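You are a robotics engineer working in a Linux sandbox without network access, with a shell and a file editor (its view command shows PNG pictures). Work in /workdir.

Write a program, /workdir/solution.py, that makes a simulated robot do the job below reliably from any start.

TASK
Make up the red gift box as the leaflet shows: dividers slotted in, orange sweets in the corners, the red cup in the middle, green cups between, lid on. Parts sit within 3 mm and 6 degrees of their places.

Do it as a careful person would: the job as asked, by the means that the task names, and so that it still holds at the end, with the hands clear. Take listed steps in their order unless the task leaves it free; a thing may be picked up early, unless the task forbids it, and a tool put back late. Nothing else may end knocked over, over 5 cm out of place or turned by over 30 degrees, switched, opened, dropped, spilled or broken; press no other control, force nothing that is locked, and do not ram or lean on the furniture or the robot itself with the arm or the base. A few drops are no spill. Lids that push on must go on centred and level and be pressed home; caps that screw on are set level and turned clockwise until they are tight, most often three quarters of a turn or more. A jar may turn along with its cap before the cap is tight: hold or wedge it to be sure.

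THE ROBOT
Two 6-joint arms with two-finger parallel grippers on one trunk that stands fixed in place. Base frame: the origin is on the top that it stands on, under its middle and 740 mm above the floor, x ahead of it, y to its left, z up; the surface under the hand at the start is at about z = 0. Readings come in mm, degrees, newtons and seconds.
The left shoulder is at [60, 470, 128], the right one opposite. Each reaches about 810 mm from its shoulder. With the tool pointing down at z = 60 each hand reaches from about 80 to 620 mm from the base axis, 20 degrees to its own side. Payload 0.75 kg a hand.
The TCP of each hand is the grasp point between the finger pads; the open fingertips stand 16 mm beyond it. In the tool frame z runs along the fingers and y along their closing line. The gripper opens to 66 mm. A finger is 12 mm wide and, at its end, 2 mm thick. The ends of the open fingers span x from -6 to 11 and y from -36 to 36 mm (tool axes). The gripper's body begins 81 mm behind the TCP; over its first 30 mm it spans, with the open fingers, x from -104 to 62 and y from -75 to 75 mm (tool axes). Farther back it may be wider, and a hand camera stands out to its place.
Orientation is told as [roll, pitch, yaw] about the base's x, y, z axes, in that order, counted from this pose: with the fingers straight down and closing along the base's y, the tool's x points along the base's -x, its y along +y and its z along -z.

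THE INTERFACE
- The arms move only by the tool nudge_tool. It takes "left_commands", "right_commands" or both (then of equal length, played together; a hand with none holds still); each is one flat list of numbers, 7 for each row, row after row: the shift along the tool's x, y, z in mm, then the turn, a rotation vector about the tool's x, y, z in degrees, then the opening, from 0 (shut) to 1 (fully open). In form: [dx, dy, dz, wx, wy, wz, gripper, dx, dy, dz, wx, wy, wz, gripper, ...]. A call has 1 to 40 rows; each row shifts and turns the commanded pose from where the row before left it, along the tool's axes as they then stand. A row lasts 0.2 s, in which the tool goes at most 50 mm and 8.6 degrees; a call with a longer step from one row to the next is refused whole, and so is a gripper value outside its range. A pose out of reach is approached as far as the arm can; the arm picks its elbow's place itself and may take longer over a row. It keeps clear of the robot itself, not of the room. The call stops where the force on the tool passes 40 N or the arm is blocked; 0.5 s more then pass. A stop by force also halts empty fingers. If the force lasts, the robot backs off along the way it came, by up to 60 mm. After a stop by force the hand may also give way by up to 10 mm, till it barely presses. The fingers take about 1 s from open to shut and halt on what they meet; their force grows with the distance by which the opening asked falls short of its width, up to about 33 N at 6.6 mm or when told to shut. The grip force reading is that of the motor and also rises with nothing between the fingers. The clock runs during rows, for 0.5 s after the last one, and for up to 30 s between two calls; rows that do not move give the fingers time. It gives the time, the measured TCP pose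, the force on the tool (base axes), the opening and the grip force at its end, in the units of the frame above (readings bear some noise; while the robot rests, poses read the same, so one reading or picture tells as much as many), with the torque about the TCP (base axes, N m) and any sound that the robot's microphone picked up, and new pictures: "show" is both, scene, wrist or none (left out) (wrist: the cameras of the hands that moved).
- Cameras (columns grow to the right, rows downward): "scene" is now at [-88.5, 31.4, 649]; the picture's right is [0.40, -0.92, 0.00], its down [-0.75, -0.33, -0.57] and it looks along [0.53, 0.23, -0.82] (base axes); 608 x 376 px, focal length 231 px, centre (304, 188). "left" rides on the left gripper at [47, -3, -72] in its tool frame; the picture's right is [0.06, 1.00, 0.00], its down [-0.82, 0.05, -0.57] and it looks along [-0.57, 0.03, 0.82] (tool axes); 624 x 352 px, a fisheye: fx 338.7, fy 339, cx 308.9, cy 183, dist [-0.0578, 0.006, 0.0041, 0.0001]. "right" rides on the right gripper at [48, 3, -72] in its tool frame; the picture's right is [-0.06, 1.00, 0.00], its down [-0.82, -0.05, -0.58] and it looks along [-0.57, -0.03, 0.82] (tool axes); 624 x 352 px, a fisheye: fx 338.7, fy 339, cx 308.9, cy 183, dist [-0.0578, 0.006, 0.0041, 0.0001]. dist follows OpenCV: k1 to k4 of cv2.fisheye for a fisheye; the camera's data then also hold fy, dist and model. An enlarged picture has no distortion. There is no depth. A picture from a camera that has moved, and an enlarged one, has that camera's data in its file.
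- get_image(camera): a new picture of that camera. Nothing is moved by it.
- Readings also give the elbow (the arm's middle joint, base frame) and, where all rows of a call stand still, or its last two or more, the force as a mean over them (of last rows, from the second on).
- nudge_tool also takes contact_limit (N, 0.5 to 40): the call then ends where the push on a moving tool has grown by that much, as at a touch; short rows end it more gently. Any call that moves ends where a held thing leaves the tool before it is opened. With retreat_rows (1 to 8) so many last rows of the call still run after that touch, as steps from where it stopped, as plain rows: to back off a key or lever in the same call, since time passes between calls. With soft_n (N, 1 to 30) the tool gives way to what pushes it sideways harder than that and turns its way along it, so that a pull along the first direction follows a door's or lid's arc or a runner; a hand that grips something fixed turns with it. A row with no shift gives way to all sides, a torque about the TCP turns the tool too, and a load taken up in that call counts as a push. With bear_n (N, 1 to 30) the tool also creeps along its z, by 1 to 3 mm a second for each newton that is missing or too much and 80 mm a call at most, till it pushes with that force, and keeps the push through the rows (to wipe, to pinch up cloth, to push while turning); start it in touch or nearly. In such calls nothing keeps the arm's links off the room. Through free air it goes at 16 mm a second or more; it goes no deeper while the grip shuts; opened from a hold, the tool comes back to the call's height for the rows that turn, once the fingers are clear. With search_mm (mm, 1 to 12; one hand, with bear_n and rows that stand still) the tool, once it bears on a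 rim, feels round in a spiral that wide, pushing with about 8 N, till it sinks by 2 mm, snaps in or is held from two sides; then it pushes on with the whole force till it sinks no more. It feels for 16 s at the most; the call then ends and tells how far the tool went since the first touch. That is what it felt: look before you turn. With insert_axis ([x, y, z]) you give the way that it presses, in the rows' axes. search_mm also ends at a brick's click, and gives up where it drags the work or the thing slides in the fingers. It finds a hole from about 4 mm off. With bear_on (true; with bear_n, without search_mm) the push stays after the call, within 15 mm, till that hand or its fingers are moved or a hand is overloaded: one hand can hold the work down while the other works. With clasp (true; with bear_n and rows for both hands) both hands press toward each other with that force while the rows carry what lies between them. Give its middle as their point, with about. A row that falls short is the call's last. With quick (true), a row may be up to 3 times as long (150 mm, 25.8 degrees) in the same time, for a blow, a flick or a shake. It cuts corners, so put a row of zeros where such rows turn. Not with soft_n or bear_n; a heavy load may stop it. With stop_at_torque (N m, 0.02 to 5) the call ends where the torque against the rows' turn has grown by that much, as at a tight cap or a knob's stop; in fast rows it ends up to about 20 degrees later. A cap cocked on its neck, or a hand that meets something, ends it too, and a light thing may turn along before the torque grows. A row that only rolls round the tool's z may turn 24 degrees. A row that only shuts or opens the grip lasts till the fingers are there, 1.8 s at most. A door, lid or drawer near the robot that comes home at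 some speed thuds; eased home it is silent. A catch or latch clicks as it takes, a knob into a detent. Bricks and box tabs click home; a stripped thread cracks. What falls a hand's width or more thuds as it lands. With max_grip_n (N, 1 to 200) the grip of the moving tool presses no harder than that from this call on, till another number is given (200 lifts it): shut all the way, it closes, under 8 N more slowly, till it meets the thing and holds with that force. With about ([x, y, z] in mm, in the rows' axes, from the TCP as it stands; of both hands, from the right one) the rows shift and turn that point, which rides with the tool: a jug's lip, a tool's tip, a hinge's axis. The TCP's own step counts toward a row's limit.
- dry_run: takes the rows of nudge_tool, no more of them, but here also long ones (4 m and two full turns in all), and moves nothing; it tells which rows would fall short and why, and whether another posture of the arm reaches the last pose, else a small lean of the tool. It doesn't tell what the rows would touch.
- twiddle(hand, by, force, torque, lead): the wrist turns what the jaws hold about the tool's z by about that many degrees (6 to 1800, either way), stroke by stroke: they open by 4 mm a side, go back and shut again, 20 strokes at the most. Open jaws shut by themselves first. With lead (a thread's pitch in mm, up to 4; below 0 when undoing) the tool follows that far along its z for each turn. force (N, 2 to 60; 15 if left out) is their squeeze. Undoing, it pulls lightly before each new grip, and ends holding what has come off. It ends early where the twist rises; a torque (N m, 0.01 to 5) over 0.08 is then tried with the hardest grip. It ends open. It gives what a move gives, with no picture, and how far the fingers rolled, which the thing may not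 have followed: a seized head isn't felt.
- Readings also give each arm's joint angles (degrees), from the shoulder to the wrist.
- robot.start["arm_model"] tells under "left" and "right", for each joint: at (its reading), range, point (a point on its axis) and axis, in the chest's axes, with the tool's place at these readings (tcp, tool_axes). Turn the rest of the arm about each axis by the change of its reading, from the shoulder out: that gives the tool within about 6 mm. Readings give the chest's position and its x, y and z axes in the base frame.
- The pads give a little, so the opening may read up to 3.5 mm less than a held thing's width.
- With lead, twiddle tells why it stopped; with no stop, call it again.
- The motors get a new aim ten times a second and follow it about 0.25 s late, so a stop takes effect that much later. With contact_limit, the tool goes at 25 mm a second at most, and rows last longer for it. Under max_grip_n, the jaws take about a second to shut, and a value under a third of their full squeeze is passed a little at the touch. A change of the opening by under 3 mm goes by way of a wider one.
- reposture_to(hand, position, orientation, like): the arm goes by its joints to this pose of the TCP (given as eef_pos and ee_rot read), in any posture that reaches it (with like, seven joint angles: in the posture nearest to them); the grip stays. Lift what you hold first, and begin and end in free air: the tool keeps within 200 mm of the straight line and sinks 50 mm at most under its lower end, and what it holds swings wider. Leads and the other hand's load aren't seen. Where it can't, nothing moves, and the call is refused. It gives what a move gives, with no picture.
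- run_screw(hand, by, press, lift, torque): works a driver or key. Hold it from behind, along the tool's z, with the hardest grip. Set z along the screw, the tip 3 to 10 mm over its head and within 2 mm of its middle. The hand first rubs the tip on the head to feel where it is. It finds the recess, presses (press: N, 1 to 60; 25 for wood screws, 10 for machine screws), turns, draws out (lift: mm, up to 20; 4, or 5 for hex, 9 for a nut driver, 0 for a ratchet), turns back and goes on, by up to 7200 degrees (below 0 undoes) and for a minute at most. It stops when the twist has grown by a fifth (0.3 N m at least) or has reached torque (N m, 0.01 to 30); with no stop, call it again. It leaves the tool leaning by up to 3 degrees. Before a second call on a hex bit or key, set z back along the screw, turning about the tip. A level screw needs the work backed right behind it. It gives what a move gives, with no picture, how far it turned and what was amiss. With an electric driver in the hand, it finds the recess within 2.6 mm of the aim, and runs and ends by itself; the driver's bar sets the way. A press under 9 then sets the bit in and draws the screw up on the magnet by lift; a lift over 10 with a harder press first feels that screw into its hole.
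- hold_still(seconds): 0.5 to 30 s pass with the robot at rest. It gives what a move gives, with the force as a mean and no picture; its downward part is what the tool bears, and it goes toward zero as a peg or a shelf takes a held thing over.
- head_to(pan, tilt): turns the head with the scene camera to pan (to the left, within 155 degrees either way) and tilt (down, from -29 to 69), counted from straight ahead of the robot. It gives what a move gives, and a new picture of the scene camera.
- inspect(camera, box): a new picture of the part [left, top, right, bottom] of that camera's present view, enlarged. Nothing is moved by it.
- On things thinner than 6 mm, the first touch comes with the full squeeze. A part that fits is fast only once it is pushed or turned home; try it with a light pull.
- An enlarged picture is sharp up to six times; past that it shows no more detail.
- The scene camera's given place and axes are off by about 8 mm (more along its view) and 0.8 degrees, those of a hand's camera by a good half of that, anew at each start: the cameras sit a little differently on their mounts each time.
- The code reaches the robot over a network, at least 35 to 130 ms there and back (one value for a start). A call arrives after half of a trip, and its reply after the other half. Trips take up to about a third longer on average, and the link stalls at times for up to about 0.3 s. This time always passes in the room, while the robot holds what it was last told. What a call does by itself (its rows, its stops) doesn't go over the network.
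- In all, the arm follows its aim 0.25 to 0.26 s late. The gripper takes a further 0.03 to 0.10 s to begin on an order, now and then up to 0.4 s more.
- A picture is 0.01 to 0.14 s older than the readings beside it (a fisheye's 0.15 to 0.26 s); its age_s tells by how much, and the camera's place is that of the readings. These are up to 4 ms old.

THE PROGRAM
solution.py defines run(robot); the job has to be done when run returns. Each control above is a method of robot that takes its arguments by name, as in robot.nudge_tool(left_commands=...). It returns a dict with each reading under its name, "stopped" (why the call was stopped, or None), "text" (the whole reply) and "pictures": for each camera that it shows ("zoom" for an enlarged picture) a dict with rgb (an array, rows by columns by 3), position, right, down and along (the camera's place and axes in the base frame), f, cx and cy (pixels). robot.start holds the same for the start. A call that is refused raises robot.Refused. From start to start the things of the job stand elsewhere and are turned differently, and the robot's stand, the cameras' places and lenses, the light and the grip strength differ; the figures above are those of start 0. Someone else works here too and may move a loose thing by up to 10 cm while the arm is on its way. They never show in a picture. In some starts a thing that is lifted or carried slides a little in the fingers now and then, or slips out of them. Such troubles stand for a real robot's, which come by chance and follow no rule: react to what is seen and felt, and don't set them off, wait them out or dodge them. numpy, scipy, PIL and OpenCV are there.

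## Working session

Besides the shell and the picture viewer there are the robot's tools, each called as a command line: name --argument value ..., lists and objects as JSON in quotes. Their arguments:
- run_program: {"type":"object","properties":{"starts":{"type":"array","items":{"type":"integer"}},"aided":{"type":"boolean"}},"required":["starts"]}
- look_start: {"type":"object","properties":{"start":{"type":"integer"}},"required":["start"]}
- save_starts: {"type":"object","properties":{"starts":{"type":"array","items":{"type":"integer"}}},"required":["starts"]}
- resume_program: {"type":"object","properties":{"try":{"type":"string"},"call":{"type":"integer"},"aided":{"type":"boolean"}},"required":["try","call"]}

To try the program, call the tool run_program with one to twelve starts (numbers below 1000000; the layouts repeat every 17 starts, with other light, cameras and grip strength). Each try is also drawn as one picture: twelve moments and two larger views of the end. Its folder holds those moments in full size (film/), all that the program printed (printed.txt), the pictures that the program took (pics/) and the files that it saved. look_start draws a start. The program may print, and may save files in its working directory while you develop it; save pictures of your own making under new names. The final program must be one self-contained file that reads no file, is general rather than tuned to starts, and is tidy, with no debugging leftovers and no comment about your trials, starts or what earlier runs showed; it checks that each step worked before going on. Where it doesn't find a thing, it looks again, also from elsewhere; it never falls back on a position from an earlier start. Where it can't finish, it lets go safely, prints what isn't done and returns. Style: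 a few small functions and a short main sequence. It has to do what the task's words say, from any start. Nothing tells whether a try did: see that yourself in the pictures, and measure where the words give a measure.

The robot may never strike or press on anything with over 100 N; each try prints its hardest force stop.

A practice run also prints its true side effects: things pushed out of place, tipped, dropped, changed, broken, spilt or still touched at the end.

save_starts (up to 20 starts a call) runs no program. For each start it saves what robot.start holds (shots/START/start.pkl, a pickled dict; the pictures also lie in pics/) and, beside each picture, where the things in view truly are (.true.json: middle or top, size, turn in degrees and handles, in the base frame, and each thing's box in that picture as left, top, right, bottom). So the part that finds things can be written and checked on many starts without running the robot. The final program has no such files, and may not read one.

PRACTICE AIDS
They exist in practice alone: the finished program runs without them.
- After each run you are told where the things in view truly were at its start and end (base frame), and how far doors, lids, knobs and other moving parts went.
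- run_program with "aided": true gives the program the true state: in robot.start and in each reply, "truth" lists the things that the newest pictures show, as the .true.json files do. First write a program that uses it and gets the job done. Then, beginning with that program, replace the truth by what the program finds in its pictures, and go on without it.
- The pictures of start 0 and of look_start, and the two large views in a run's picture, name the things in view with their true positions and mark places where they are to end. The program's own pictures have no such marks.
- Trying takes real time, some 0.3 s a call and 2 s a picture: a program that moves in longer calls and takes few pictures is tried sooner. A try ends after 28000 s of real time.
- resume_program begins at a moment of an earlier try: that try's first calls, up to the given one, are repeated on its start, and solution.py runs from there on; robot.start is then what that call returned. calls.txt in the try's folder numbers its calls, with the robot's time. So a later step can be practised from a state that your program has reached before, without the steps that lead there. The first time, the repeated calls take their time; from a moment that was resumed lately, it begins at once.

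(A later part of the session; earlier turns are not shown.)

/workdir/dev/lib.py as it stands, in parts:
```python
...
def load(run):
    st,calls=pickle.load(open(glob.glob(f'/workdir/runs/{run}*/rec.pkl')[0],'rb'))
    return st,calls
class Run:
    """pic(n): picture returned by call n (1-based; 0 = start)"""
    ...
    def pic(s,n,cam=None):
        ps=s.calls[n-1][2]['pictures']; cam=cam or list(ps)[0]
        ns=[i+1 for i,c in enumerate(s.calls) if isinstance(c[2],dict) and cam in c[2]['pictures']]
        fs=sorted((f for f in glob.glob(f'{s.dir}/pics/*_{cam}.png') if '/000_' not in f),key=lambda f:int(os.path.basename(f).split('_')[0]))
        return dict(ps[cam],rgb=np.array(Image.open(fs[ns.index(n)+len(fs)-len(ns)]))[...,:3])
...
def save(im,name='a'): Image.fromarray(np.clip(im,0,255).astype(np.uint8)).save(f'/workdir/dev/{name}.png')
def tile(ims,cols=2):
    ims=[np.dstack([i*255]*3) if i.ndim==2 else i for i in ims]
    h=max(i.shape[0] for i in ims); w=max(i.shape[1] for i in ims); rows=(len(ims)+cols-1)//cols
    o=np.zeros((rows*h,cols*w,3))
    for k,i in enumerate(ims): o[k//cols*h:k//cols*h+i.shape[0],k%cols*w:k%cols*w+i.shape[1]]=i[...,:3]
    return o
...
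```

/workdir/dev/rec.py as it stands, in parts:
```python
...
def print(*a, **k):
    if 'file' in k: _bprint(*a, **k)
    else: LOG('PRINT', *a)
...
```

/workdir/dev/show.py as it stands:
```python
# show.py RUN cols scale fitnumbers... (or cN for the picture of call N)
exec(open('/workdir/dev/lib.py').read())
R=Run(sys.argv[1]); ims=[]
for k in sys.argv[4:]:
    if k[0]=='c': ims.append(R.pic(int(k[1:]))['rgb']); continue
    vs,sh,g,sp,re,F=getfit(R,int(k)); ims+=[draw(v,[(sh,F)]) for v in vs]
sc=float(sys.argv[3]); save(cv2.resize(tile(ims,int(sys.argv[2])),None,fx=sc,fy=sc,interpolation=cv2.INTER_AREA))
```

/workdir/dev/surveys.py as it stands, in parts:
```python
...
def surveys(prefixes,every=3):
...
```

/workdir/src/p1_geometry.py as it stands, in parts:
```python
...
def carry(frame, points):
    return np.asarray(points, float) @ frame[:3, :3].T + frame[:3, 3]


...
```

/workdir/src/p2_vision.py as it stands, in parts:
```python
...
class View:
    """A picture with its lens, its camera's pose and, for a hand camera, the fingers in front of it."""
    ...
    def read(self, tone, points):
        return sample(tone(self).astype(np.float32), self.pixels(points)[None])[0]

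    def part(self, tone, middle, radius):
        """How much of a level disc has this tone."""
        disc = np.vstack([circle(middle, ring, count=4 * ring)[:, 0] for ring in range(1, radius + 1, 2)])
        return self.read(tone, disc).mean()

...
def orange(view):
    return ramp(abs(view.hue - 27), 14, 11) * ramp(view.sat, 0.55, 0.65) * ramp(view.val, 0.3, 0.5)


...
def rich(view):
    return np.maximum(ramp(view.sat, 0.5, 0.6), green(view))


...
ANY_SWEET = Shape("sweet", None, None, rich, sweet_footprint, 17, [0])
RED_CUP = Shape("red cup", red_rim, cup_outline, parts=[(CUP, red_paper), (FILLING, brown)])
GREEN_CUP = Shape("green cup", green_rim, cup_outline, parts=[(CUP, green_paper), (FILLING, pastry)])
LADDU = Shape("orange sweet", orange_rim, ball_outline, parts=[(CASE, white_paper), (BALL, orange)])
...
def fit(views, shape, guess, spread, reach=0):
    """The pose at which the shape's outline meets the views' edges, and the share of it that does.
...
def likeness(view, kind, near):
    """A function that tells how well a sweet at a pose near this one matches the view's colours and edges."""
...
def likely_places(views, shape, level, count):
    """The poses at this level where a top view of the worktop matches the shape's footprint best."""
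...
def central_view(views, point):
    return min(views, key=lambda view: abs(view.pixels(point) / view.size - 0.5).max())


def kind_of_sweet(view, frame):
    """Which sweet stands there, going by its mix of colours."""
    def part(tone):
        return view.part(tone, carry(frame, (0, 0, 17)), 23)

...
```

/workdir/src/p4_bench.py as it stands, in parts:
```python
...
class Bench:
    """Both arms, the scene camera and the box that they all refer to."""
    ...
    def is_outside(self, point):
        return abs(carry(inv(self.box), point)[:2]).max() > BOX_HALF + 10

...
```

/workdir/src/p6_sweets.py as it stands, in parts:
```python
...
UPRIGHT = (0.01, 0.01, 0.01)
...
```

```bash
cd /workdir && grep -n "sweets" runs/030_start199/log.txt | cut -c1-150 | head -50; python dev/show.py 030_start199 2 0.9 c982 c983 c984 c985 c994 c996; python - <<'E'
exec(open('/workdir/dev/lib.py').read())
R=Run('030_start200')
for n in range(536,552):
    c=R.calls[n-1]; r=c[2]
    print(n,c[0],r['left_eef_pos'],r['left_ee_rot'],r['left_joint angles'],r['left_finger_gap'])
print(R.start['arm_model']['left']['range'])
E
```

```text
80:[276]   sweets o129,-312 o301,-175 g378,-239 g369,-171 g139,-149 g103,11
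81:[283]   sweets
82:[283]   sweets g107,16
83:[283]   sweets g107,14
84:[290]   sweets o300,-172 r335,-311 g381,-237 g372,-171
98:[336]   sweets o129,-312 o301,-175 g378,-238 g369,-171 g139,-149 g103,11
115:[377]   sweets o129,-312 o301,-175 g378,-238 g369,-171 g139,-149 g103,11
141:[433]   sweets o129,-312 o301,-175 g378,-238 g369,-171 g139,-149 g103,11
148:[453]   sweets o129,-312 o301,-175 g378,-238 g369,-171 g149,-135 g103,11
169:[497]   sweets o129,-312 o301,-175 g378,-238 g369,-171 g103,11
176:[519]   sweets o129,-312 o301,-175 g368,-169 g375,-213 g103,11
188:[548]   sweets o301,-175 o129,-312 g368,-169 g375,-213
195:[570]   sweets o129,-312 o301,-175 g368,-170 g347,-123
207:[600]   sweets o129,-312 o301,-175 g352,-123
213:[621]   sweets o129,-312 o302,-175 g349,-164
225:[651]   sweets o129,-312 o301,-175
232:[671]   sweets o129,-312 o298,-176
245:[700]   sweets o129,-312
254:[728]   sweets
271:[776]   sweets
286:[816]   sweets
301:[861]   sweets
318:[911]   sweets
356:[985]   sweets
357:[992]   sweets
358:[992]   sweets
359:[992]   sweets
360:[999]   sweets
361:[999]   sweets
362:[999]   sweets
364:[1005]   sweets
365:[1012]   sweets
366:[1012]   sweets
367:[1012]   sweets
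368:[1019]   sweets
369:[1019]   sweets
370:[1019]   sweets
372:[1025]   sweets
373:[1032]   sweets
374:[1032]   sweets
375:[1032]   sweets
376:[1039]   sweets
377:[1039]   sweets
378:[1039]   sweets
380:[1045]   sweets
381:[1052]   sweets
382:[1052]   sweets
383:[1052]   sweets
384:[1059]   sweets
385:[1059]   sweets
536 nudge_tool [96.9, 131.2, 52.7] [-0.1, -16.7, -39.8] [91.3, 0.9, 0.0, 126.6, -18.9, 43.4, 64.2] 55.1
537 nudge_tool [96.8, 131.9, 31.7] [-0.1, -16.7, -40.3] [91.3, 3.5, 0.0, 128.5, -20.6, 39.0, 66.0] 55.1
538 nudge_tool [96.9, 132.5, 30.2] [0.0, -16.6, -40.4] [91.2, 3.7, 0.0, 128.6, -20.6, 38.9, 65.8] 40.8
539 nudge_tool [99.2, 131.4, 128.7] [0.0, -17.3, -39.9] [91.3, -6.9, 0.0, 119.2, -15.9, 57.7, 58.7] 40.8
540 nudge_tool [183.3, 112.3, 113.9] [-5.0, 43.8, 98.6] [69.1, -11.8, 0.0, 137.9, 20.0, 10.6, 151.4] 40.8
541 nudge_tool [181.5, 121.0, 42.2] [-5.8, 40.8, 97.0] [69.0, -1.0, 0.0, 143.1, 133.0, 4.7, 36.3] 40.8
542 nudge_tool [183.1, 118.7, 33.1] [-4.8, 42.2, 99.0] [68.9, 1.3, 0.0, 143.8, 155.7, 8.2, 15.0] 40.8
543 nudge_tool [180.7, 122.0, 26.9] [-4.6, 41.2, 98.9] [69.0, 1.9, 0.0, 144.3, 155.5, 8.3, 15.2] 52.9
544 nudge_tool [188.6, 116.0, 85.3] [-7.8, 45.5, 98.6] [69.7, -7.8, 0.0, 142.1, 120.4, 0.8, 51.4] 52.9
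545 nudge_tool [189.3, 115.2, 86.6] [-7.9, 45.7, 98.6] [69.7, -7.9, 0.0, 141.9, 119.5, 0.6, 52.3] 65.8
546 nudge_tool [208.2, 118.5, 120.9] [-14.3, 48.9, 98.3] [69.9, -12.6, 0.0, 140.9, 105.3, -5.5, 66.8] 65.8
547 nudge_tool [259.2, 246.2, 207.4] [4.5, -2.1, -47.3] [51.4, -12.3, 0.0, 107.6, 175.3, -83.0, -175.4] 65.8
548 nudge_tool [271.4, 260.3, 208.0] [4.5, -1.9, -43.8] [47.9, -12.5, 0.0, 107.6, 175.4, -83.4, -175.4] 65.8
549 reposture_to [271.5, 260.3, 208.2] [4.4, -2.0, -43.8] [47.8, -12.6, 0.0, 107.7, 175.4, -83.3, -175.4] 65.8
550 nudge_tool [266.4, 252.1, 207.0] [4.5, -1.4, -45.5] [49.6, -11.7, 0.0, 107.1, 175.4, -83.6, -175.4] 65.8
551 reposture_to [266.7, 251.7, 207.1] [4.5, -1.6, -45.5] [49.6, -11.7, 0.0, 107.0, 175.4, -83.5, -175.4] 65.8
[[-175.0, 175.0], [-104.0, 70.0], [0.0, 0.0], [2.0, 178.0], [-175.0, 175.0], [-105.0, 126.0], [-175.0, 175.0]]
```

View /workdir/dev/a.png

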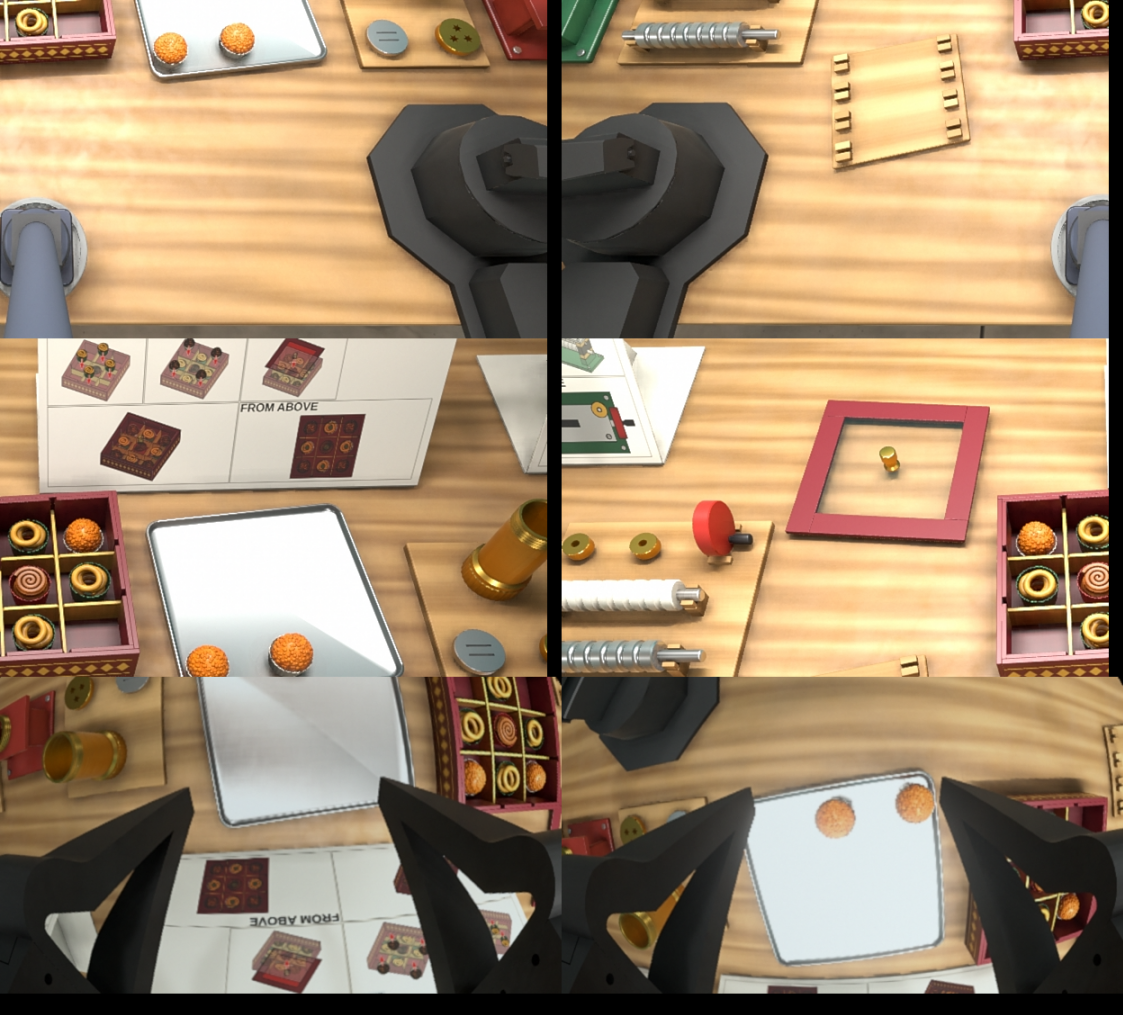

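```bash
cd /workdir && cat dev/t22.py dev/surveys.py; sed -n 72,100p runs/030_start199/log.txt | cut -c1-200
```

```text
exec(open('/workdir/dev/surveys.py').read())
class B: pass
n=0
for run,e,vs,box,T in surveys(sys.argv[1:]):
    b=Bench.__new__(Bench); b.box=box; b.failures=[]; S=[(k.name[0],f[:2,3]) for k,f in loose_sweets(b,vs)]; n+=len(T)
    miss=[(k,p[:2]) for k,p in T if not any(k==k2 and norm(p[:2]-q)<14 for k2,q in S)]; fal=[(k,q) for k,q in S if not any(k==k2 and norm(p[:2]-q)<14 for k2,p in T)]
    if miss or fal: print(run,e,'miss',*['%s%d,%d'%(k,*p) for k,p in miss],'false',*['%s%d,%d'%(k,*p) for k,p in fal])
print(n)
# collects the sweet surveys of aided runs: (run, call, views, box, truths in program frame)
exec(open('/workdir/dev/lib.py').read())
KN={'cup of fried coils':'r','cup of fried rings':'g','orange laddu':'o'}
def surveys(prefixes,every=3):
  for run in sorted(sum((glob.glob('/workdir/runs/%s*'%a) for a in prefixes),[])):
    R=Run(os.path.basename(run)); fs=pickle.load(open(R.dir+'/fits.pkl','rb')); sc=R.shots('scene'); seen=[]; box=None
    for f in fs:
        c,g,fr,fi=f[5][0]
        if fi is not None: continue
        if f[0]=='BOX': box=f[4]
        if f[0] in('LADDU','GREEN_CUP','RED_CUP'):
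            e=c
            while e+1 in sc and e<c+3: e+=1
            if e in seen: continue
            seen.append(e)
            if (len(seen)-1)%every: continue
            corr=fr@inv(View(R.pic(c)).frame); vs=[View(R.pic(k),g) for k in range(e-3,e+1)]
            for v in vs: v.frame=corr@v.frame
            T={tuple(t['centre']):t for k in range(e-4,e+1) for t in R.calls[k-1][2].get('truth') or []}.values()
            tb=[t for t in T if t['name']=='red gift box']
            if not tb: continue
            M=box@inv(pose((*tb[0]['centre'][:2],0),yaw_of(box)+wrap(tb[0]['yaw']-yaw_of(box),90)))
            yield os.path.basename(run),e,vs,box,[(KN[t['name']],carry(M,t['centre'])) for t in T if t['name'] in KN and abs(np.subtract(t['centre'],tb[0]['centre']))[:2].max()>100]
[247]     ends [0.3 0.7 39.8] [0.3 -0.7 40.1]
[250]     ends [-0.2 0.4 33.8] [-0.2 -0.8 34.3]
[253]     ends [-0.1 0.7 15.8] [-0.1 -0.7 16.6]
[256]     ends [0.9 0.5 -0.8] [0.9 -0.6 0.1]
[265]   fit#339 box 0.88 [0.5 -0.2 -0.2 -0.0 -0.1 -0.1] at [314.8 -3.9 -0.2] 
[267]   fit#342 divider 0.91 [-0.0 -0.4 -0.0 0.0 0.0 0.0] at [312.7 25.2 20.0] 
[267]     ends [-0.0 -0.4 -0.1] [-0.0 -0.4 0.0]
[267] STEP red cup [0.0 0.0]
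[276]   sweets o129,-312 o301,-175 g378,-239 g369,-171 g139,-149 g103,11
[283]   sweets
[283]   sweets g107,16
[283]   sweets g107,14
[290]   sweets o300,-172 r335,-311 g381,-237 g372,-171
[293]   fit#373 red cup 1.00 [-0.4 -0.8 3.2 -0.0 0.0 0.0] at [335.4 -312.5 5.6] 
[295]     settle 1 [0.4 0.2 0.2] at [335.4 -312.5 48.6]
[296]     settle 1 [0.3 0.2 1.0] at [335.4 -312.5 28.6]
[297]     grip right 40.0
[301] PRINT red cup: DROPPED
[309]   fit#375 box 0.80 [-1.1 -0.2 -1.6 -0.4 -0.6 -0.0] at [313.3 -4.0 -1.6] true 318 10 26 y93 t0
[309]   fit#376 red cup 0.98 [3.8 -2.8 -1.5 0.0 0.0 -0.0] at [318.3 -6.3 4.5] true 322 7 22 y-69 t0
[313]     settle 3 [-1.2 -0.8 0.3] at [318.2 -6.3 50.4]
[314]     settle 1 [-0.1 -1.4 1.1] at [318.2 -6.3 30.4]
[315]     grip left 40.5
[317] PRINT red cup: stopped in row 7 (left hand): the held thing left the tool; the commanded pose is now the measured one
[328]   fit#378 box 0.81 [-0.0 0.1 -0.0 0.2 -0.1 -0.0] at [314.3 -3.6 -0.0] true 318 10 26 y93 t0
[328]   fit#379 red cup 0.87 [7.7 -7.5 -1.2 0.0 0.0 -0.0] at [322.4 -10.7 4.8] true 326 2 22 y-71 t0
[336]   sweets o129,-312 o301,-175 g378,-238 g369,-171 g139,-149 g103,11
[336]   tip#390 r 1 0.61 [328.8 -11.1 24.6] tilt 36 
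[336]   tip#400 r 1 0.61 [329.1 -12.3 23.4] tilt 32 
```

```bash
cd /workdir && cat > dev/t62.py <<'E'
exec(open('/workdir/dev/surveys.py').read())
for run,e,vs,box,T in surveys([sys.argv[1]],100):
    print(run,e,[(k,p[:2].round()) for k,p in T], 'gains',pickle.load(open(f'/workdir/runs/{run}/fits.pkl','rb'))[-1][5][0][1].round(2).tolist())
    for i,frame in enumerate(likely_places(vs,ANY_SWEET,2,90)):
        near=[k for k,p in T if norm(p[:2]-frame[:2,3])<20]
        view=central_view(vs,frame[:3,3]); kind=kind_of_sweet(view,frame)
        if near or kind:
            print(i,frame[:2,3],near,kind and kind.name, kind and round(fit([view],kind,frame,(8,8,1,*UPRIGHT),10).share,2), {t.__name__:round(float(view.part(t,carry(frame,(0,0,17)),23)),2) for t in (green,pastry,deep_red,brown,orange)})
    save(tile([vs[0].rgb,vs[2].rgb,rich(vs[0]),rich(vs[2]),orange(vs[0]),orange(vs[2])]))
E
python dev/t62.py 030_start199
```

```text
(no output)
```

View /workdir/dev/a.png

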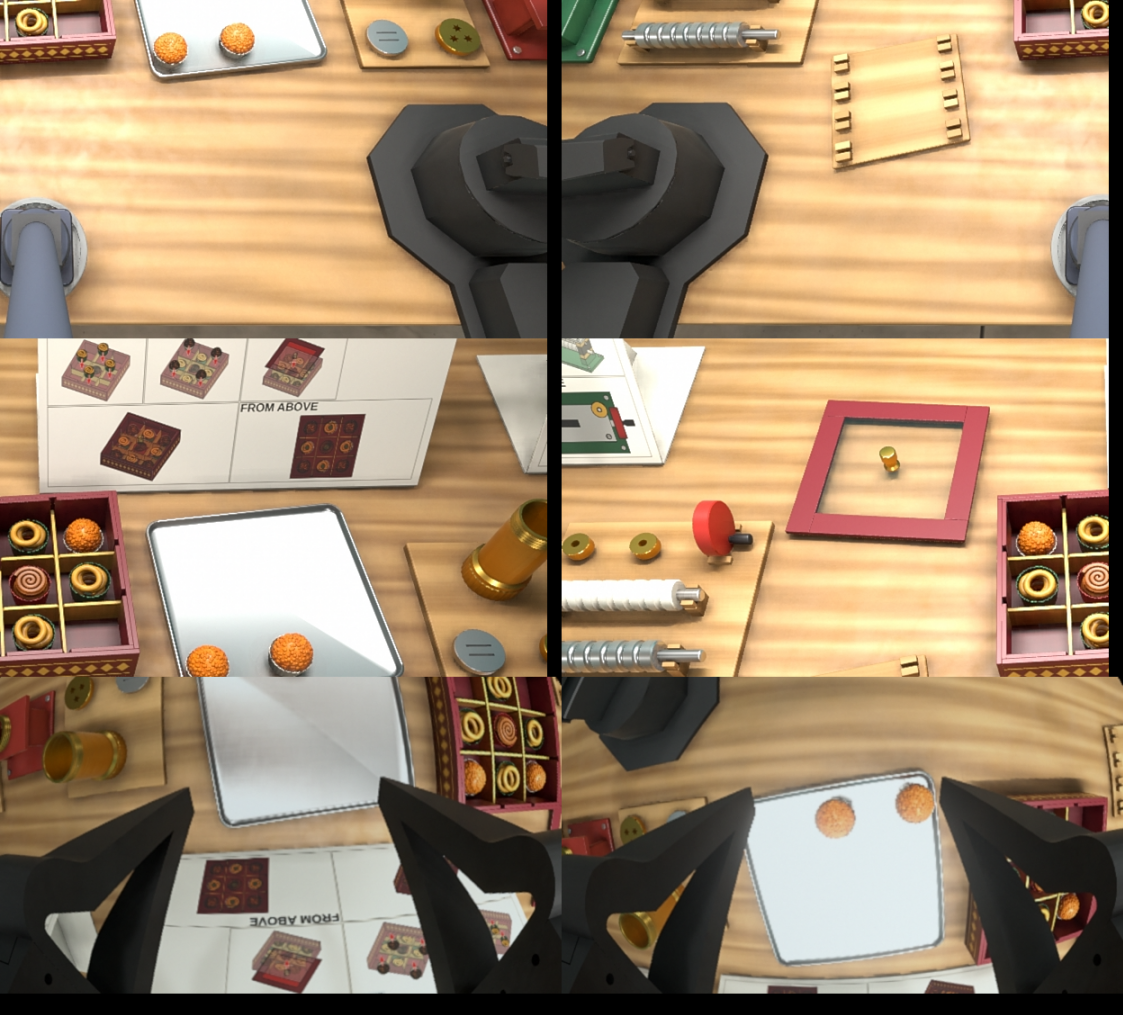

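```bash
cd /workdir && cat > dev/sv.py <<'E'
exec(open('/workdir/dev/lib.py').read())
def survey_at(R,e):
    fs=pickle.load(open(R.dir+'/fits.pkl','rb')); box=None
    for f in fs:
        c,g,fr,fi=f[5][0]
        if fi is not None or c>e: continue
        if f[0]=='BOX': box=f[4]; corr=fr@inv(View(R.pic(c)).frame) if c>e-12 else None; gains=g
    vs=[View(R.pic(k),gains) for k in range(e-3,e+1)]
    for v in vs: v.frame=corr@v.frame
    return vs,box,gains
E
cat > dev/t62.py <<'E'
exec(open('/workdir/dev/sv.py').read())
R=Run(sys.argv[1]); vs,box,gains=survey_at(R,int(sys.argv[2])); print(gains.round(2).tolist())
for i,frame in enumerate(likely_places(vs,ANY_SWEET,2,90)):
        view=central_view(vs,frame[:3,3]); kind=kind_of_sweet(view,frame)
        if kind or (190<frame[0,3]<440 and -380<frame[1,3]<-130):
            print(i,frame[:2,3],vs.index(view),kind and kind.name, kind and round(fit([view],kind,frame,(8,8,1,*UPRIGHT),10).share,2), {t.__name__:round(float(view.part(t,carry(frame,(0,0,17)),23)),2) for t in (green,pastry,deep_red,brown,orange)})
save(tile([vs[0].rgb,vs[2].rgb,rich(vs[0]),rich(vs[2]),orange(vs[0]),orange(vs[2])]))
E
python dev/t62.py 030_start199 276
```

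```text
[1.0, 1.01, 1.04]
4 [ 226. -178.] 0 None None {'green': 0.0, 'pastry': 0.39, 'deep_red': 0.0, 'brown': 0.16, 'orange': 0.47}
5 [ 238. -260.] 0 None None {'green': 0.0, 'pastry': 0.39, 'deep_red': 0.0, 'brown': 0.17, 'orange': 0.46}
6 [ 130. -316.] 0 orange sweet 0.77 {'green': 0.0, 'pastry': 0.41, 'deep_red': 0.0, 'brown': 0.21, 'orange': 0.62}
7 [ 302. -180.] 2 orange sweet 0.82 {'green': 0.0, 'pastry': 0.12, 'deep_red': 0.0, 'brown': 0.41, 'orange': 0.64}
8 [ 388. -242.] 2 green cup 0.73 {'green': 0.11, 'pastry': 0.48, 'deep_red': 0.0, 'brown': 0.01, 'orange': 0.29}
10 [216.  54.] 1 red cup 0.43 {'green': 0.0, 'pastry': 0.09, 'deep_red': 0.11, 'brown': 0.5, 'orange': 0.27}
11 [ 378. -174.] 2 green cup 0.62 {'green': 0.13, 'pastry': 0.45, 'deep_red': 0.0, 'brown': 0.01, 'orange': 0.26}
12 [ 326. -476.] 2 orange sweet 0.32 {'green': 0.0, 'pastry': 0.83, 'deep_red': 0.0, 'brown': 0.0, 'orange': 0.82}
15 [ 508. -132.] 2 red cup 0.38 {'green': 0.0, 'pastry': 0.0, 'deep_red': 0.12, 'brown': 0.73, 'orange': 0.26}
17 [226. -80.] 0 red cup 0.45 {'green': 0.0, 'pastry': 0.09, 'deep_red': 0.15, 'brown': 0.47, 'orange': 0.3}
19 [ 140. -150.] 0 green cup 0.75 {'green': 0.07, 'pastry': 0.32, 'deep_red': 0.0, 'brown': 0.01, 'orange': 0.21}
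20 [ 372. -520.] 2 orange sweet 0.16 {'green': 0.0, 'pastry': 0.76, 'deep_red': 0.0, 'brown': 0.0, 'orange': 0.64}
21 [102.  12.] 1 green cup 0.75 {'green': 0.03, 'pastry': 0.23, 'deep_red': 0.0, 'brown': 0.01, 'orange': 0.16}
22 [222. -20.] 0 red cup 0.37 {'green': 0.0, 'pastry': 0.09, 'deep_red': 0.14, 'brown': 0.51, 'orange': 0.31}
24 [222. -48.] 0 red cup 0.37 {'green': 0.0, 'pastry': 0.09, 'deep_red': 0.15, 'brown': 0.51, 'orange': 0.3}
25 [216.  26.] 1 red cup 0.38 {'green': 0.0, 'pastry': 0.08, 'deep_red': 0.12, 'brown': 0.47, 'orange': 0.27}
26 [280.  62.] 3 red cup 0.28 {'green': 0.0, 'pastry': 0.01, 'deep_red': 0.1, 'brown': 0.39, 'orange': 0.07}
32 [ 342. -318.] 2 red cup 0.47 {'green': 0.0, 'pastry': 0.0, 'deep_red': 0.15, 'brown': 0.51, 'orange': 0.15}
34 [ 354. -492.] 2 orange sweet 0.3 {'green': 0.0, 'pastry': 0.87, 'deep_red': 0.0, 'brown': 0.0, 'orange': 0.9}
56 [ 406. -178.] 2 None None {'green': 0.02, 'pastry': 0.18, 'deep_red': 0.0, 'brown': 0.01, 'orange': 0.12}
68 [ 500. -104.] 2 red cup 0.35 {'green': 0.0, 'pastry': 0.0, 'deep_red': 0.12, 'brown': 0.34, 'orange': 0.11}
69 [ 416. -244.] 2 None None {'green': 0.02, 'pastry': 0.16, 'deep_red': 0.0, 'brown': 0.01, 'orange': 0.11}
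70 [ 512. -160.] 2 red cup 0.3 {'green': 0.0, 'pastry': 0.0, 'deep_red': 0.17, 'brown': 0.33, 'orange': 0.12}
79 [ 304. -152.] 2 None None {'green': 0.0, 'pastry': 0.04, 'deep_red': 0.0, 'brown': 0.16, 'orange': 0.25}
81 [ 480. -136.] 2 red cup 0.43 {'green': 0.0, 'pastry': 0.0, 'deep_red': 0.13, 'brown': 0.35, 'orange': 0.09}
```

View /workdir/dev/a.png

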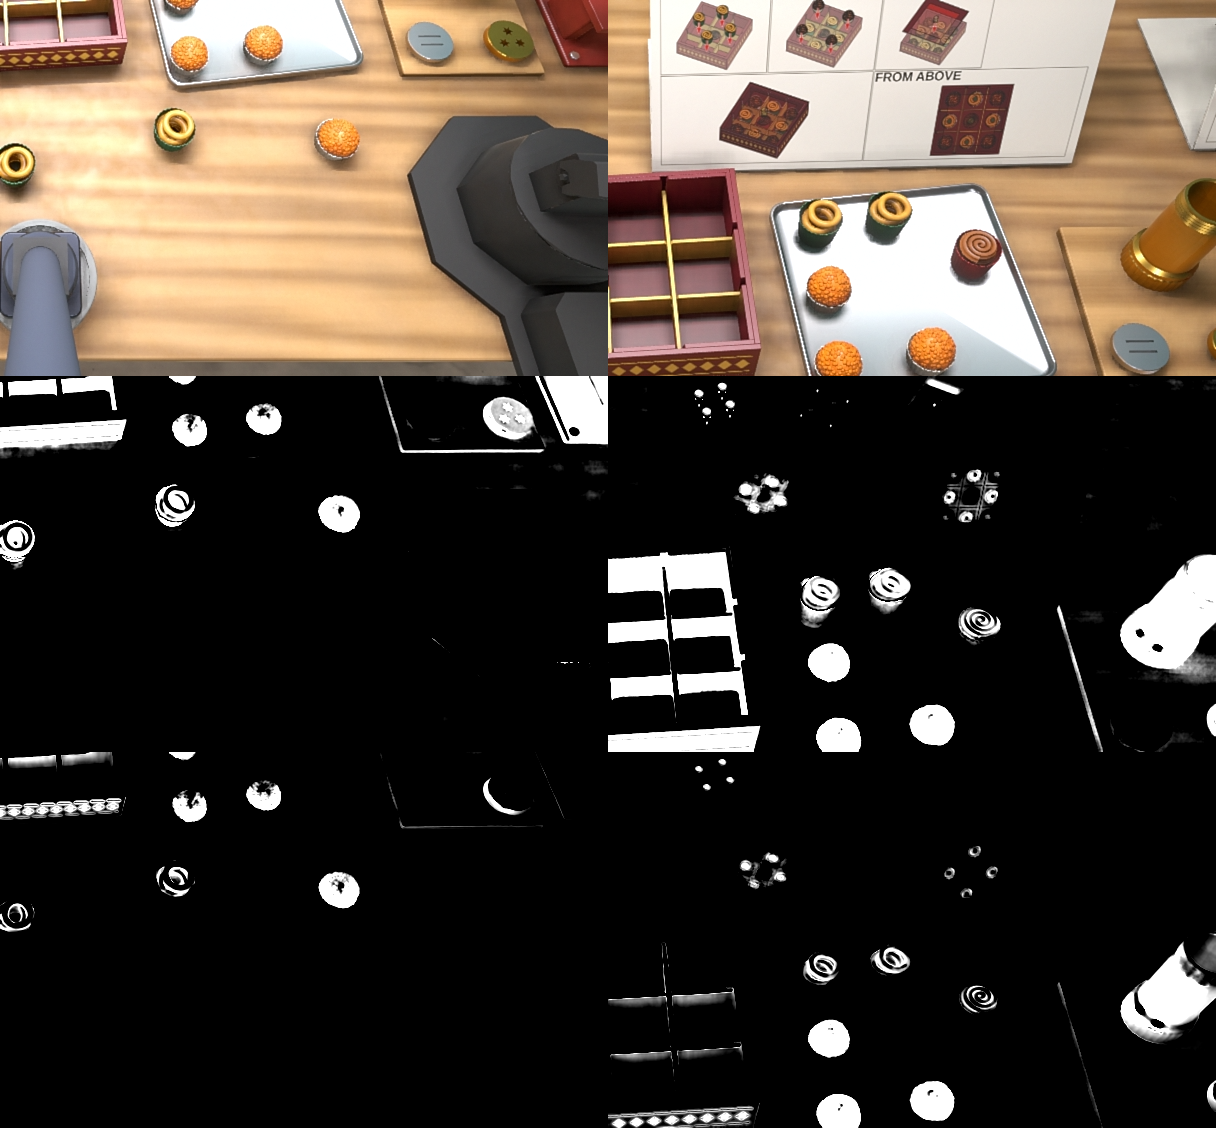

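```bash
cd /workdir && nproc && ls runs | sed 's/_start.*//' | sort | uniq -c | tr '\n' ' ' && ls shots 2>/dev/null | wc -l && cat > dev/t63.py <<'E'
exec(open('/workdir/dev/surveys.py').read())
from multiprocessing import Pool
def one(run):
    rows=[]
    try:
      for run,e,vs,box,T in surveys([run],5):
        b=Bench.__new__(Bench); b.box=box
        for i,frame in enumerate(likely_places(vs,ANY_SWEET,2,45)):
            if not b.is_outside(frame[:3,3]): continue
            view=central_view(vs,frame[:3,3])
            cols=[float(view.part(t,carry(frame,(0,0,17)),23)) for t in (green,pastry,deep_red,brown,orange)]
            for kind,ok in ((GREEN_CUP,cols[0]>0.003 and cols[1]>0.08),(RED_CUP,cols[2]>0.02 and cols[3]>0.12),(LADDU,cols[4]>0.2)):
                lab=[k for k,p in T if norm(p[:2]-frame[:2,3])<18]
                if ok or kind.name[0] in lab:
                    f=fit([view],kind,frame,(8,8,1,*UPRIGHT),10)
                    d=min([norm(p[:2]-f.frame[:2,3]) for k,p in T if k==kind.name[0]]+[999])
                    rows.append((run,e,kind.name[0],*f.frame[:2,3],d,f.share,likeness(view,kind,f.frame)(f.frame),*cols,lab))
    except Exception as x: print(run,'ERR',x)
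    return rows
runs=[os.path.basename(r) for a in sys.argv[1:] for r in glob.glob(f'/workdir/runs/{a}*')]
cv2.setNumThreads(1)
with Pool(os.cpu_count()) as p: rows=sum(p.map(one,runs,1),[])
pickle.dump(rows,open('/workdir/dev/cands.pkl','wb')); print(len(rows))
E
time OMP_NUM_THREADS=1 OPENBLAS_NUM_THREADS=1 python dev/t63.py 019 020 022 023 024 026 029 030
```

```text
2
      1 002       1 003       1 004       1 005       2 006       5 007       1 008       1 009       1 010       1 011       1 012       2 013       1 014       1 015       2 016       2 017       4 018       4 019      12 020       2 021       8 022      12 023       8 024       4 025      12 026       1 027       1 028       1 029       4 030 17
1472
real	0m53.534s
user	1m41.882s
sys	0m0.935s
```

```bash
cd /workdir && cat > dev/t64.py <<'E'
import pickle,numpy as np
np.set_printoptions(precision=2,suppress=True,linewidth=200)
rows=pickle.load(open('/workdir/dev/cands.pkl','rb')); print(len({r[0] for r in rows}),'runs',len({r[:2] for r in rows}),'surveys')
for k in 'rgo':
    T=[r for r in rows if r[2]==k and r[5]<12]; Fa=[r for r in rows if r[2]==k and r[5]>=12]
    for nm,S in (('true',T),('false',Fa)):
        A=np.array([r[6:13] for r in S]); A=np.c_[A[:,:2],A[:,0]+A[:,1],A[:,2:]]
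        print(k,nm,len(S)); 
        for q in ((0,2,10,50) if nm=='true' else (100,98,90,50)): print('  ',q,np.percentile(A,q,axis=0))
    for r in sorted(T,key=lambda r:r[6]+r[7])[:4]: print('   T',r[:3],np.array(r[3:13]),r[13])
    for r in sorted(Fa,key=lambda r:-r[6]-r[7])[:7]: print('   F',r[:3],np.array(r[3:13]),r[13])
E
python dev/t64.py
```

```text
54 runs 114 surveys
r true 32
   0 [0.58 0.45 1.03 0.   0.   0.15 0.53 0.16]
   2 [0.62 0.46 1.09 0.   0.   0.15 0.53 0.16]
   10 [0.8  0.57 1.4  0.   0.   0.17 0.53 0.17]
   50 [0.89 0.64 1.55 0.   0.   0.27 0.55 0.23]
r false 210
   100 [0.48 0.09 0.51 0.   0.06 0.69 0.76 0.32]
   98 [0.47 0.07 0.47 0.   0.03 0.63 0.75 0.31]
   90 [0.45 0.05 0.4  0.   0.   0.62 0.74 0.29]
   50 [ 0.37 -0.14  0.27  0.    0.    0.14  0.7   0.22]
   T ('022_start70', 253, 'r') [ 397.52 -195.17    3.33    0.58    0.45    0.      0.      0.19    0.53    0.16] ['r']
   T ('019_start19', 275, 'r') [ 396.65 -198.2     3.89    0.65    0.47    0.      0.      0.15    0.55    0.17] ['r']
   T ('020_start62', 286, 'r') [ 353.28 -254.08    2.61    0.8     0.58    0.      0.      0.22    0.57    0.17] ['r']
   T ('023_start88', 402, 'r') [ 429.36 -477.78    3.31    0.82    0.58    0.      0.      0.4     0.53    0.24] ['r']
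   F ('030_start199', 1065, 'r') [ 521.3  -352.85  999.      0.48    0.03    0.      0.      0.54    0.18    0.06] []
   F ('019_start29', 414, 'r') [ 525.95 -347.17  999.      0.47    0.02    0.      0.      0.62    0.18    0.05] []
   F ('030_start199', 700, 'r') [ 521.27 -352.57  999.      0.45    0.03    0.      0.      0.54    0.19    0.07] []
   F ('020_start57', 398, 'r') [ 575.78 -255.07  999.      0.43    0.05    0.      0.      0.48    0.2     0.05] []
   F ('023_start90', 629, 'r') [ 588.66 -242.09  999.      0.42    0.05    0.      0.      0.6     0.19    0.06] []
   F ('030_start199', 911, 'r') [ 521.3  -352.53  999.      0.43    0.04    0.      0.      0.54    0.19    0.06] []
   F ('023_start91', 386, 'r') [ 574.24 -275.26  191.42    0.4     0.07    0.      0.      0.6     0.19    0.08] []
g true 174
   0 [ 0.17 -0.18 -0.01  0.02  0.15  0.    0.    0.13]
   2 [ 0.41 -0.06  0.46  0.04  0.25  0.    0.    0.17]
   10 [0.56 0.48 1.12 0.06 0.31 0.   0.   0.24]
   50 [0.77 0.65 1.39 0.18 0.41 0.   0.01 0.34]
g false 17
   100 [ 0.5  -0.02  0.42  0.39  0.56  0.    0.01  0.29]
   98 [ 0.47 -0.04  0.41  0.38  0.54  0.    0.01  0.29]
   90 [ 0.39 -0.12  0.28  0.37  0.48  0.    0.01  0.28]
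   50 [ 0.23 -0.21  0.02  0.04  0.13  0.    0.    0.09]
   T ('030_start200', 520, 'g') [107.51 120.1    0.37   0.17  -0.18   0.17   0.15   0.     0.01   0.15] ['g']
   T ('026_start148', 457, 'g') [200.93 -43.19   1.67   0.52  -0.07   0.29   0.17   0.01   0.1    0.16] ['g']
   T ('026_start148', 457, 'g') [200.57 -43.14   1.53   0.52  -0.06   0.03   0.25   0.     0.     0.26] []
   T ('026_start148', 517, 'g') [200.54 -43.18   1.54   0.52  -0.06   0.03   0.26   0.     0.     0.26] []
   F ('022_start80', 393, 'g') [668.52 -63.75 999.     0.5   -0.08   0.04   0.13   0.     0.01   0.07] []
   F ('024_start118', 412, 'g') [663.13  33.14 999.     0.4   -0.02   0.04   0.18   0.     0.01   0.09] []
   F ('024_start145', 398, 'g') [ 234.22 -508.19  999.      0.38   -0.17    0.02    0.22    0.      0.      0.13] []
   F ('026_start149', 392, 'g') [ 538.29 -372.52   29.27    0.27   -0.14    0.01    0.42    0.      0.      0.27] []
   F ('024_start118', 268, 'g') [ 207.52 -505.44  204.84    0.28   -0.18    0.02    0.1     0.      0.      0.13] []
   F ('024_start118', 412, 'g') [ 207.52 -505.44  999.      0.28   -0.18    0.02    0.1     0.      0.      0.13] []
   F ('022_start84', 449, 'g') [ 202.32 -506.15  203.72    0.3    -0.2     0.06    0.16    0.      0.      0.08] []
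o true 396
   0 [ 0.38 -0.3   0.08  0.    0.    0.    0.07  0.16]
   2 [0.6  0.59 1.35 0.   0.   0.   0.17 0.46]
   10 [0.67 0.77 1.49 0.   0.   0.   0.24 0.61]
   50 [0.82 0.88 1.67 0.   0.04 0.   0.42 0.65]
o false 643
   100 [0.83 0.96 1.43 0.34 0.95 0.4  0.76 0.98]
   98 [0.6  0.92 1.25 0.27 0.93 0.26 0.75 0.96]
   90 [0.45 0.87 1.2  0.2  0.79 0.13 0.72 0.84]
   50 [0.32 0.4  0.76 0.   0.43 0.   0.   0.38]
   T ('026_start166', 606, 'o') [ 301.92 -149.94    1.21    0.38   -0.3     0.      0.      0.      0.2     0.16] ['o']
   T ('026_start166', 708, 'o') [ 301.92 -149.93    1.19    0.38   -0.3     0.      0.      0.      0.2     0.16] ['o']
   T ('029_start148', 548, 'o') [114.71  91.92   2.77   0.62   0.5    0.     0.15   0.     0.26   0.51] ['o']
   T ('020_start55', 394, 'o') [ 435.78 -344.71    1.2     0.38    0.87    0.      0.01    0.      0.84    0.79] ['o']
   F ('023_start96', 254, 'o') [  -0.33 -137.57  141.42    0.6     0.83    0.06    0.52    0.      0.      0.45] ['g']
   F ('023_start96', 389, 'o') [  -0.38 -137.52  141.38    0.58    0.83    0.06    0.52    0.      0.      0.45] ['g']
   F ('020_start62', 286, 'o') [  -2.64 -130.15  140.88    0.58    0.83    0.04    0.51    0.      0.      0.45] ['g']
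   F ('022_start73', 423, 'o') [ 188.7  -118.54  113.18    0.72    0.58    0.05    0.51    0.      0.01    0.43] ['g']
   F ('024_start118', 268, 'o') [ 311.47 -475.26  285.39    0.33    0.96    0.      0.72    0.      0.      0.75] []
   F ('024_start118', 412, 'o') [ 311.83 -475.33  285.96    0.35    0.92    0.      0.68    0.      0.      0.72] []
   F ('023_start86', 312, 'o') [ 339.1  -468.71  263.62    0.33    0.94    0.      0.79    0.      0.      0.8 ] []
```

```bash
cd /workdir && cat > dev/t65.py <<'E'
import pickle,numpy as np
np.set_printoptions(precision=2,suppress=True,linewidth=200)
rows=pickle.load(open('/workdir/dev/cands.pkl','rb'))
def kind(g,p,dr,b,o):
    if g>0.012 and p>0.15: return 'g'
    if dr>0.05 and b>0.3: return 'r'
    return 'o' if o>0.3 else None
for r in rows:
    k=kind(*r[8:13]); sh,li=r[6:8]
    acc= k==r[2] and (sh+li>1.15 and sh>0.48 if k=='o' else sh+li>0.7)
    if acc!=(r[5]<12): print('FALSE' if acc else 'MISS',r[:3],np.array(r[3:13]),r[13])
    elif not acc and k==r[2]=='o' and sh>0.4 and li>.4: print('near',r[:3],np.array(r[3:13]),r[13])
    elif acc and (sh+li<1.35 or sh<.58 if k=='o' else sh+li<1): print('close',r[:3],np.array(r[3:13]),r[13])
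E
python dev/t65.py
```

```text
MISS ('020_start55', 394, 'o') [ 435.78 -344.71    1.2     0.38    0.87    0.      0.01    0.      0.84    0.79] ['o']
close ('020_start62', 286, 'g') [ 276.92 -191.87    5.72    0.52    0.46    0.2     0.29    0.      0.04    0.13] ['g']
close ('022_start70', 253, 'g') [ 318.79 -230.5     5.46    0.52    0.45    0.21    0.36    0.      0.03    0.32] ['g']
close ('022_start73', 423, 'g') [ 187.63 -117.06    1.28    0.38    0.33    0.05    0.51    0.      0.01    0.43] ['g']
close ('022_start73', 490, 'g') [ 187.67 -117.1     1.26    0.38    0.33    0.05    0.51    0.      0.      0.42] ['g']
close ('023_start91', 386, 'g') [ 275.93 -155.61    4.5     0.43    0.52    0.24    0.39    0.      0.01    0.36] ['g']
close ('023_start96', 254, 'g') [ 279.7  -196.13    6.01    0.47    0.51    0.22    0.31    0.      0.06    0.18] ['g']
close ('024_start118', 268, 'o') [408.97  12.43   1.72   0.55   0.77   0.     0.11   0.     0.46   0.65] ['o']
MISS ('026_start148', 457, 'g') [200.93 -43.19   1.67   0.52  -0.07   0.29   0.17   0.01   0.1    0.16] ['g']
MISS ('026_start148', 457, 'g') [200.57 -43.14   1.53   0.52  -0.06   0.03   0.25   0.     0.     0.26] []
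MISS ('026_start148', 517, 'g') [200.9  -43.16   1.6    0.53  -0.07   0.29   0.17   0.02   0.1    0.16] ['g']
MISS ('026_start148', 517, 'g') [200.54 -43.18   1.54   0.52  -0.06   0.03   0.26   0.     0.     0.26] []
MISS ('026_start166', 606, 'o') [ 301.92 -149.94    1.21    0.38   -0.3     0.      0.      0.      0.2     0.16] ['o']
MISS ('026_start166', 708, 'o') [ 301.92 -149.93    1.19    0.38   -0.3     0.      0.      0.      0.2     0.16] ['o']
MISS ('029_start148', 548, 'o') [114.71  91.92   2.77   0.62   0.5    0.     0.15   0.     0.26   0.51] ['o']
close ('030_start199', 570, 'g') [ 347.65 -123.19    0.1     0.37    0.34    0.23    0.35    0.01    0.03    0.35] ['g']
MISS ('030_start199', 817, 'o') [ 226.4  -174.97    0.71    0.63    0.71    0.      0.07    0.      0.07    0.23] []
close ('030_start199', 911, 'o') [ 237.99 -256.76    0.17    0.73    0.59    0.      0.39    0.      0.17    0.45] ['o']
close ('030_start200', 321, 'o') [ 236.18 -320.06    2.35    0.65    0.7     0.      0.05    0.      0.49    0.56] ['o']
MISS ('030_start200', 520, 'g') [107.51 120.1    0.37   0.17  -0.18   0.17   0.15   0.     0.01   0.15] ['g']
```

```bash
cd /workdir && awk -F'[][]' '$2>=700 && $2<=865' runs/030_start199/log.txt | cut -c1-200 | grep -v " box "; cat dev/track.py; python - <<'E'
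exec(open('/workdir/dev/lib.py').read())
out=[]
for r in sorted(glob.glob('/workdir/runs/02*')+glob.glob('/workdir/runs/030*')):
    R=Run(os.path.basename(r))
    m=min((c[2][s+'_joint angles'][5],i,s) for i,c in enumerate(R.calls) if isinstance(c[2],dict) and 'left_joint angles' in c[2] for s in('left','right'))
    out.append((m[0],os.path.basename(r),m[1:]))
print(sorted(out)[:14])
E
```

```text
[700]   sweets o129,-312
[703]   fit#633 orange sweet 0.92 [-1.4 0.5 -3.0 -0.0 -0.0 -0.0] at [128.3 -312.4 -1.2] true 136 -300 19 y-44 t0
[706]     settle 2 [0.8 1.1 1.0] at [127.4 -314.0 39.0]
[707]     settle 1 [0.4 0.8 -0.1] at [127.4 -314.0 19.0]
[708]     grip right 39.8
[712] PRINT orange sweet: DROPPED
[720]   fit#636 orange sweet 0.98 [5.5 3.1 -0.2 -0.0 0.0 -0.0] at [380.4 -57.4 5.7] true 384 -43 25 y22 t0
[720]   fit#637 orange sweet 0.87 [-0.2 0.4 -0.0 -0.0 -0.0 -0.0] at [380.1 -57.0 5.6] true 384 -43 25 y22 t0
[728]   sweets
[728]   tip#642 o 1 0.93 [382.9 -57.2 22.5] tilt 21 
[728]   tip#652 o 1 0.95 [385.4 -57.4 18.5] tilt 26 
[738]   tip#662 o 4 0.90 [380.5 -56.3 21.0] tilt 8 true 384 -43 25 y22 t0
[742]   tip#663 o 5 1.02 [379.9 -56.0 20.7] tilt 10 true 384 -43 25 y22 t0
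[745]     settle 2 [-0.9 0.4 -1.6] at [376.4 -57.7 44.8]
[754]     settle 9 [0.6 0.5 0.8] at [378.4 -55.5 25.1]
[755]     grip right 38.9
[768]   fit#666 orange sweet 0.92 [6.7 3.6 -0.4 -0.0 0.0 -0.0] at [380.9 -57.8 5.5] true 385 -44 25 y20 t0
[768]   fit#667 orange sweet 0.83 [0.0 0.5 -0.1 -0.0 0.0 -0.0] at [381.0 -57.3 5.4] true 385 -44 25 y20 t0
[776]   sweets
[776]   tip#672 o 1 0.95 [383.6 -57.4 22.6] tilt 26 
[776]   tip#682 o 1 0.95 [386.6 -57.9 18.9] tilt 23 
[780]   tip#691 o 2 0.95 [381.4 -56.2 21.9] tilt 12 true 385 -44 25 y20 t0
[784]   tip#692 o 3 1.01 [381.9 -56.6 23.2] tilt 13 true 385 -44 25 y20 t0
[787]     settle 2 [-1.2 0.8 -2.6] at [376.0 -58.4 47.6]
[794]     settle 7 [0.6 0.4 -0.0] at [379.1 -55.3 28.1]
[795]     grip left 38.8
[808]   fit#695 orange sweet 0.88 [6.8 5.0 -0.5 -0.0 0.0 -0.0] at [374.7 -53.4 5.5] true 378 -39 25 y16 t0
[808]   fit#696 orange sweet 0.80 [-0.1 0.4 -0.2 -0.0 -0.0 -0.0] at [374.6 -53.0 5.3] true 378 -39 25 y16 t0
[816]   sweets
[816]   tip#701 o 1 0.93 [377.6 -52.7 20.6] tilt 10 
[816]   tip#711 o 1 0.96 [377.9 -53.0 21.7] tilt 25 
[821]   tip#720 o 2 0.72 [375.2 -54.4 21.8] tilt 28 true 378 -39 25 y16 t0
[826]   tip#721 o 3 0.91 [374.3 -53.1 21.9] tilt 24 true 378 -39 25 y16 t0
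[830]     settle 3 [-0.5 0.6 1.6] at [370.9 -50.8 41.3]
[839]     settle 9 [1.0 -0.2 3.0] at [374.3 -53.7 21.8]
[840]     grip left 38.5
[853]   fit#724 orange sweet 0.87 [7.8 2.7 -0.2 -0.0 0.0 -0.0] at [375.0 -57.8 5.9] true 378 -44 25 y17 t0
[853]   fit#725 orange sweet 0.77 [-0.1 0.4 -0.2 -0.0 -0.0 -0.0] at [374.9 -57.4 5.7] true 378 -44 25 y17 t0
[861]   sweets
[861]   tip#730 o 1 0.95 [379.0 -58.1 21.0] tilt 25 
[861]   tip#740 o 1 0.97 [380.6 -58.2 19.0] tilt 23 
# track.py RUN a b name x y : truth of one thing through calls a..b
exec(open('/workdir/dev/lib.py').read())
R=Run(sys.argv[1]); p=np.array([float(x) for x in sys.argv[5:7]])
for c in range(int(sys.argv[2]),int(sys.argv[3])+1):
    n,kw,r=R.calls[c-1]; sd='left' if 'left_commands' in kw else 'right'
    t=min((t for t in r.get('truth') or [] if sys.argv[4] in t['name']),key=lambda t:norm(t['centre'][:2]-p),default=None)
    if t: p=np.array(t['centre'][:2])
    print(c,n[:5],len(kw.get(sd+'_commands',[]))//7,kw.get('max_grip_n',''),r.get(sd+'_eef_pos'),r.get(sd+'_finger_gap'),r.get(sd+'_grip_force'),t and (t['centre'],t['yaw'],t['tilt']))Traceback (most recent call last):
  File "<stdin>", line 5, in <module>
ValueError: min() iterable argument is empty
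```

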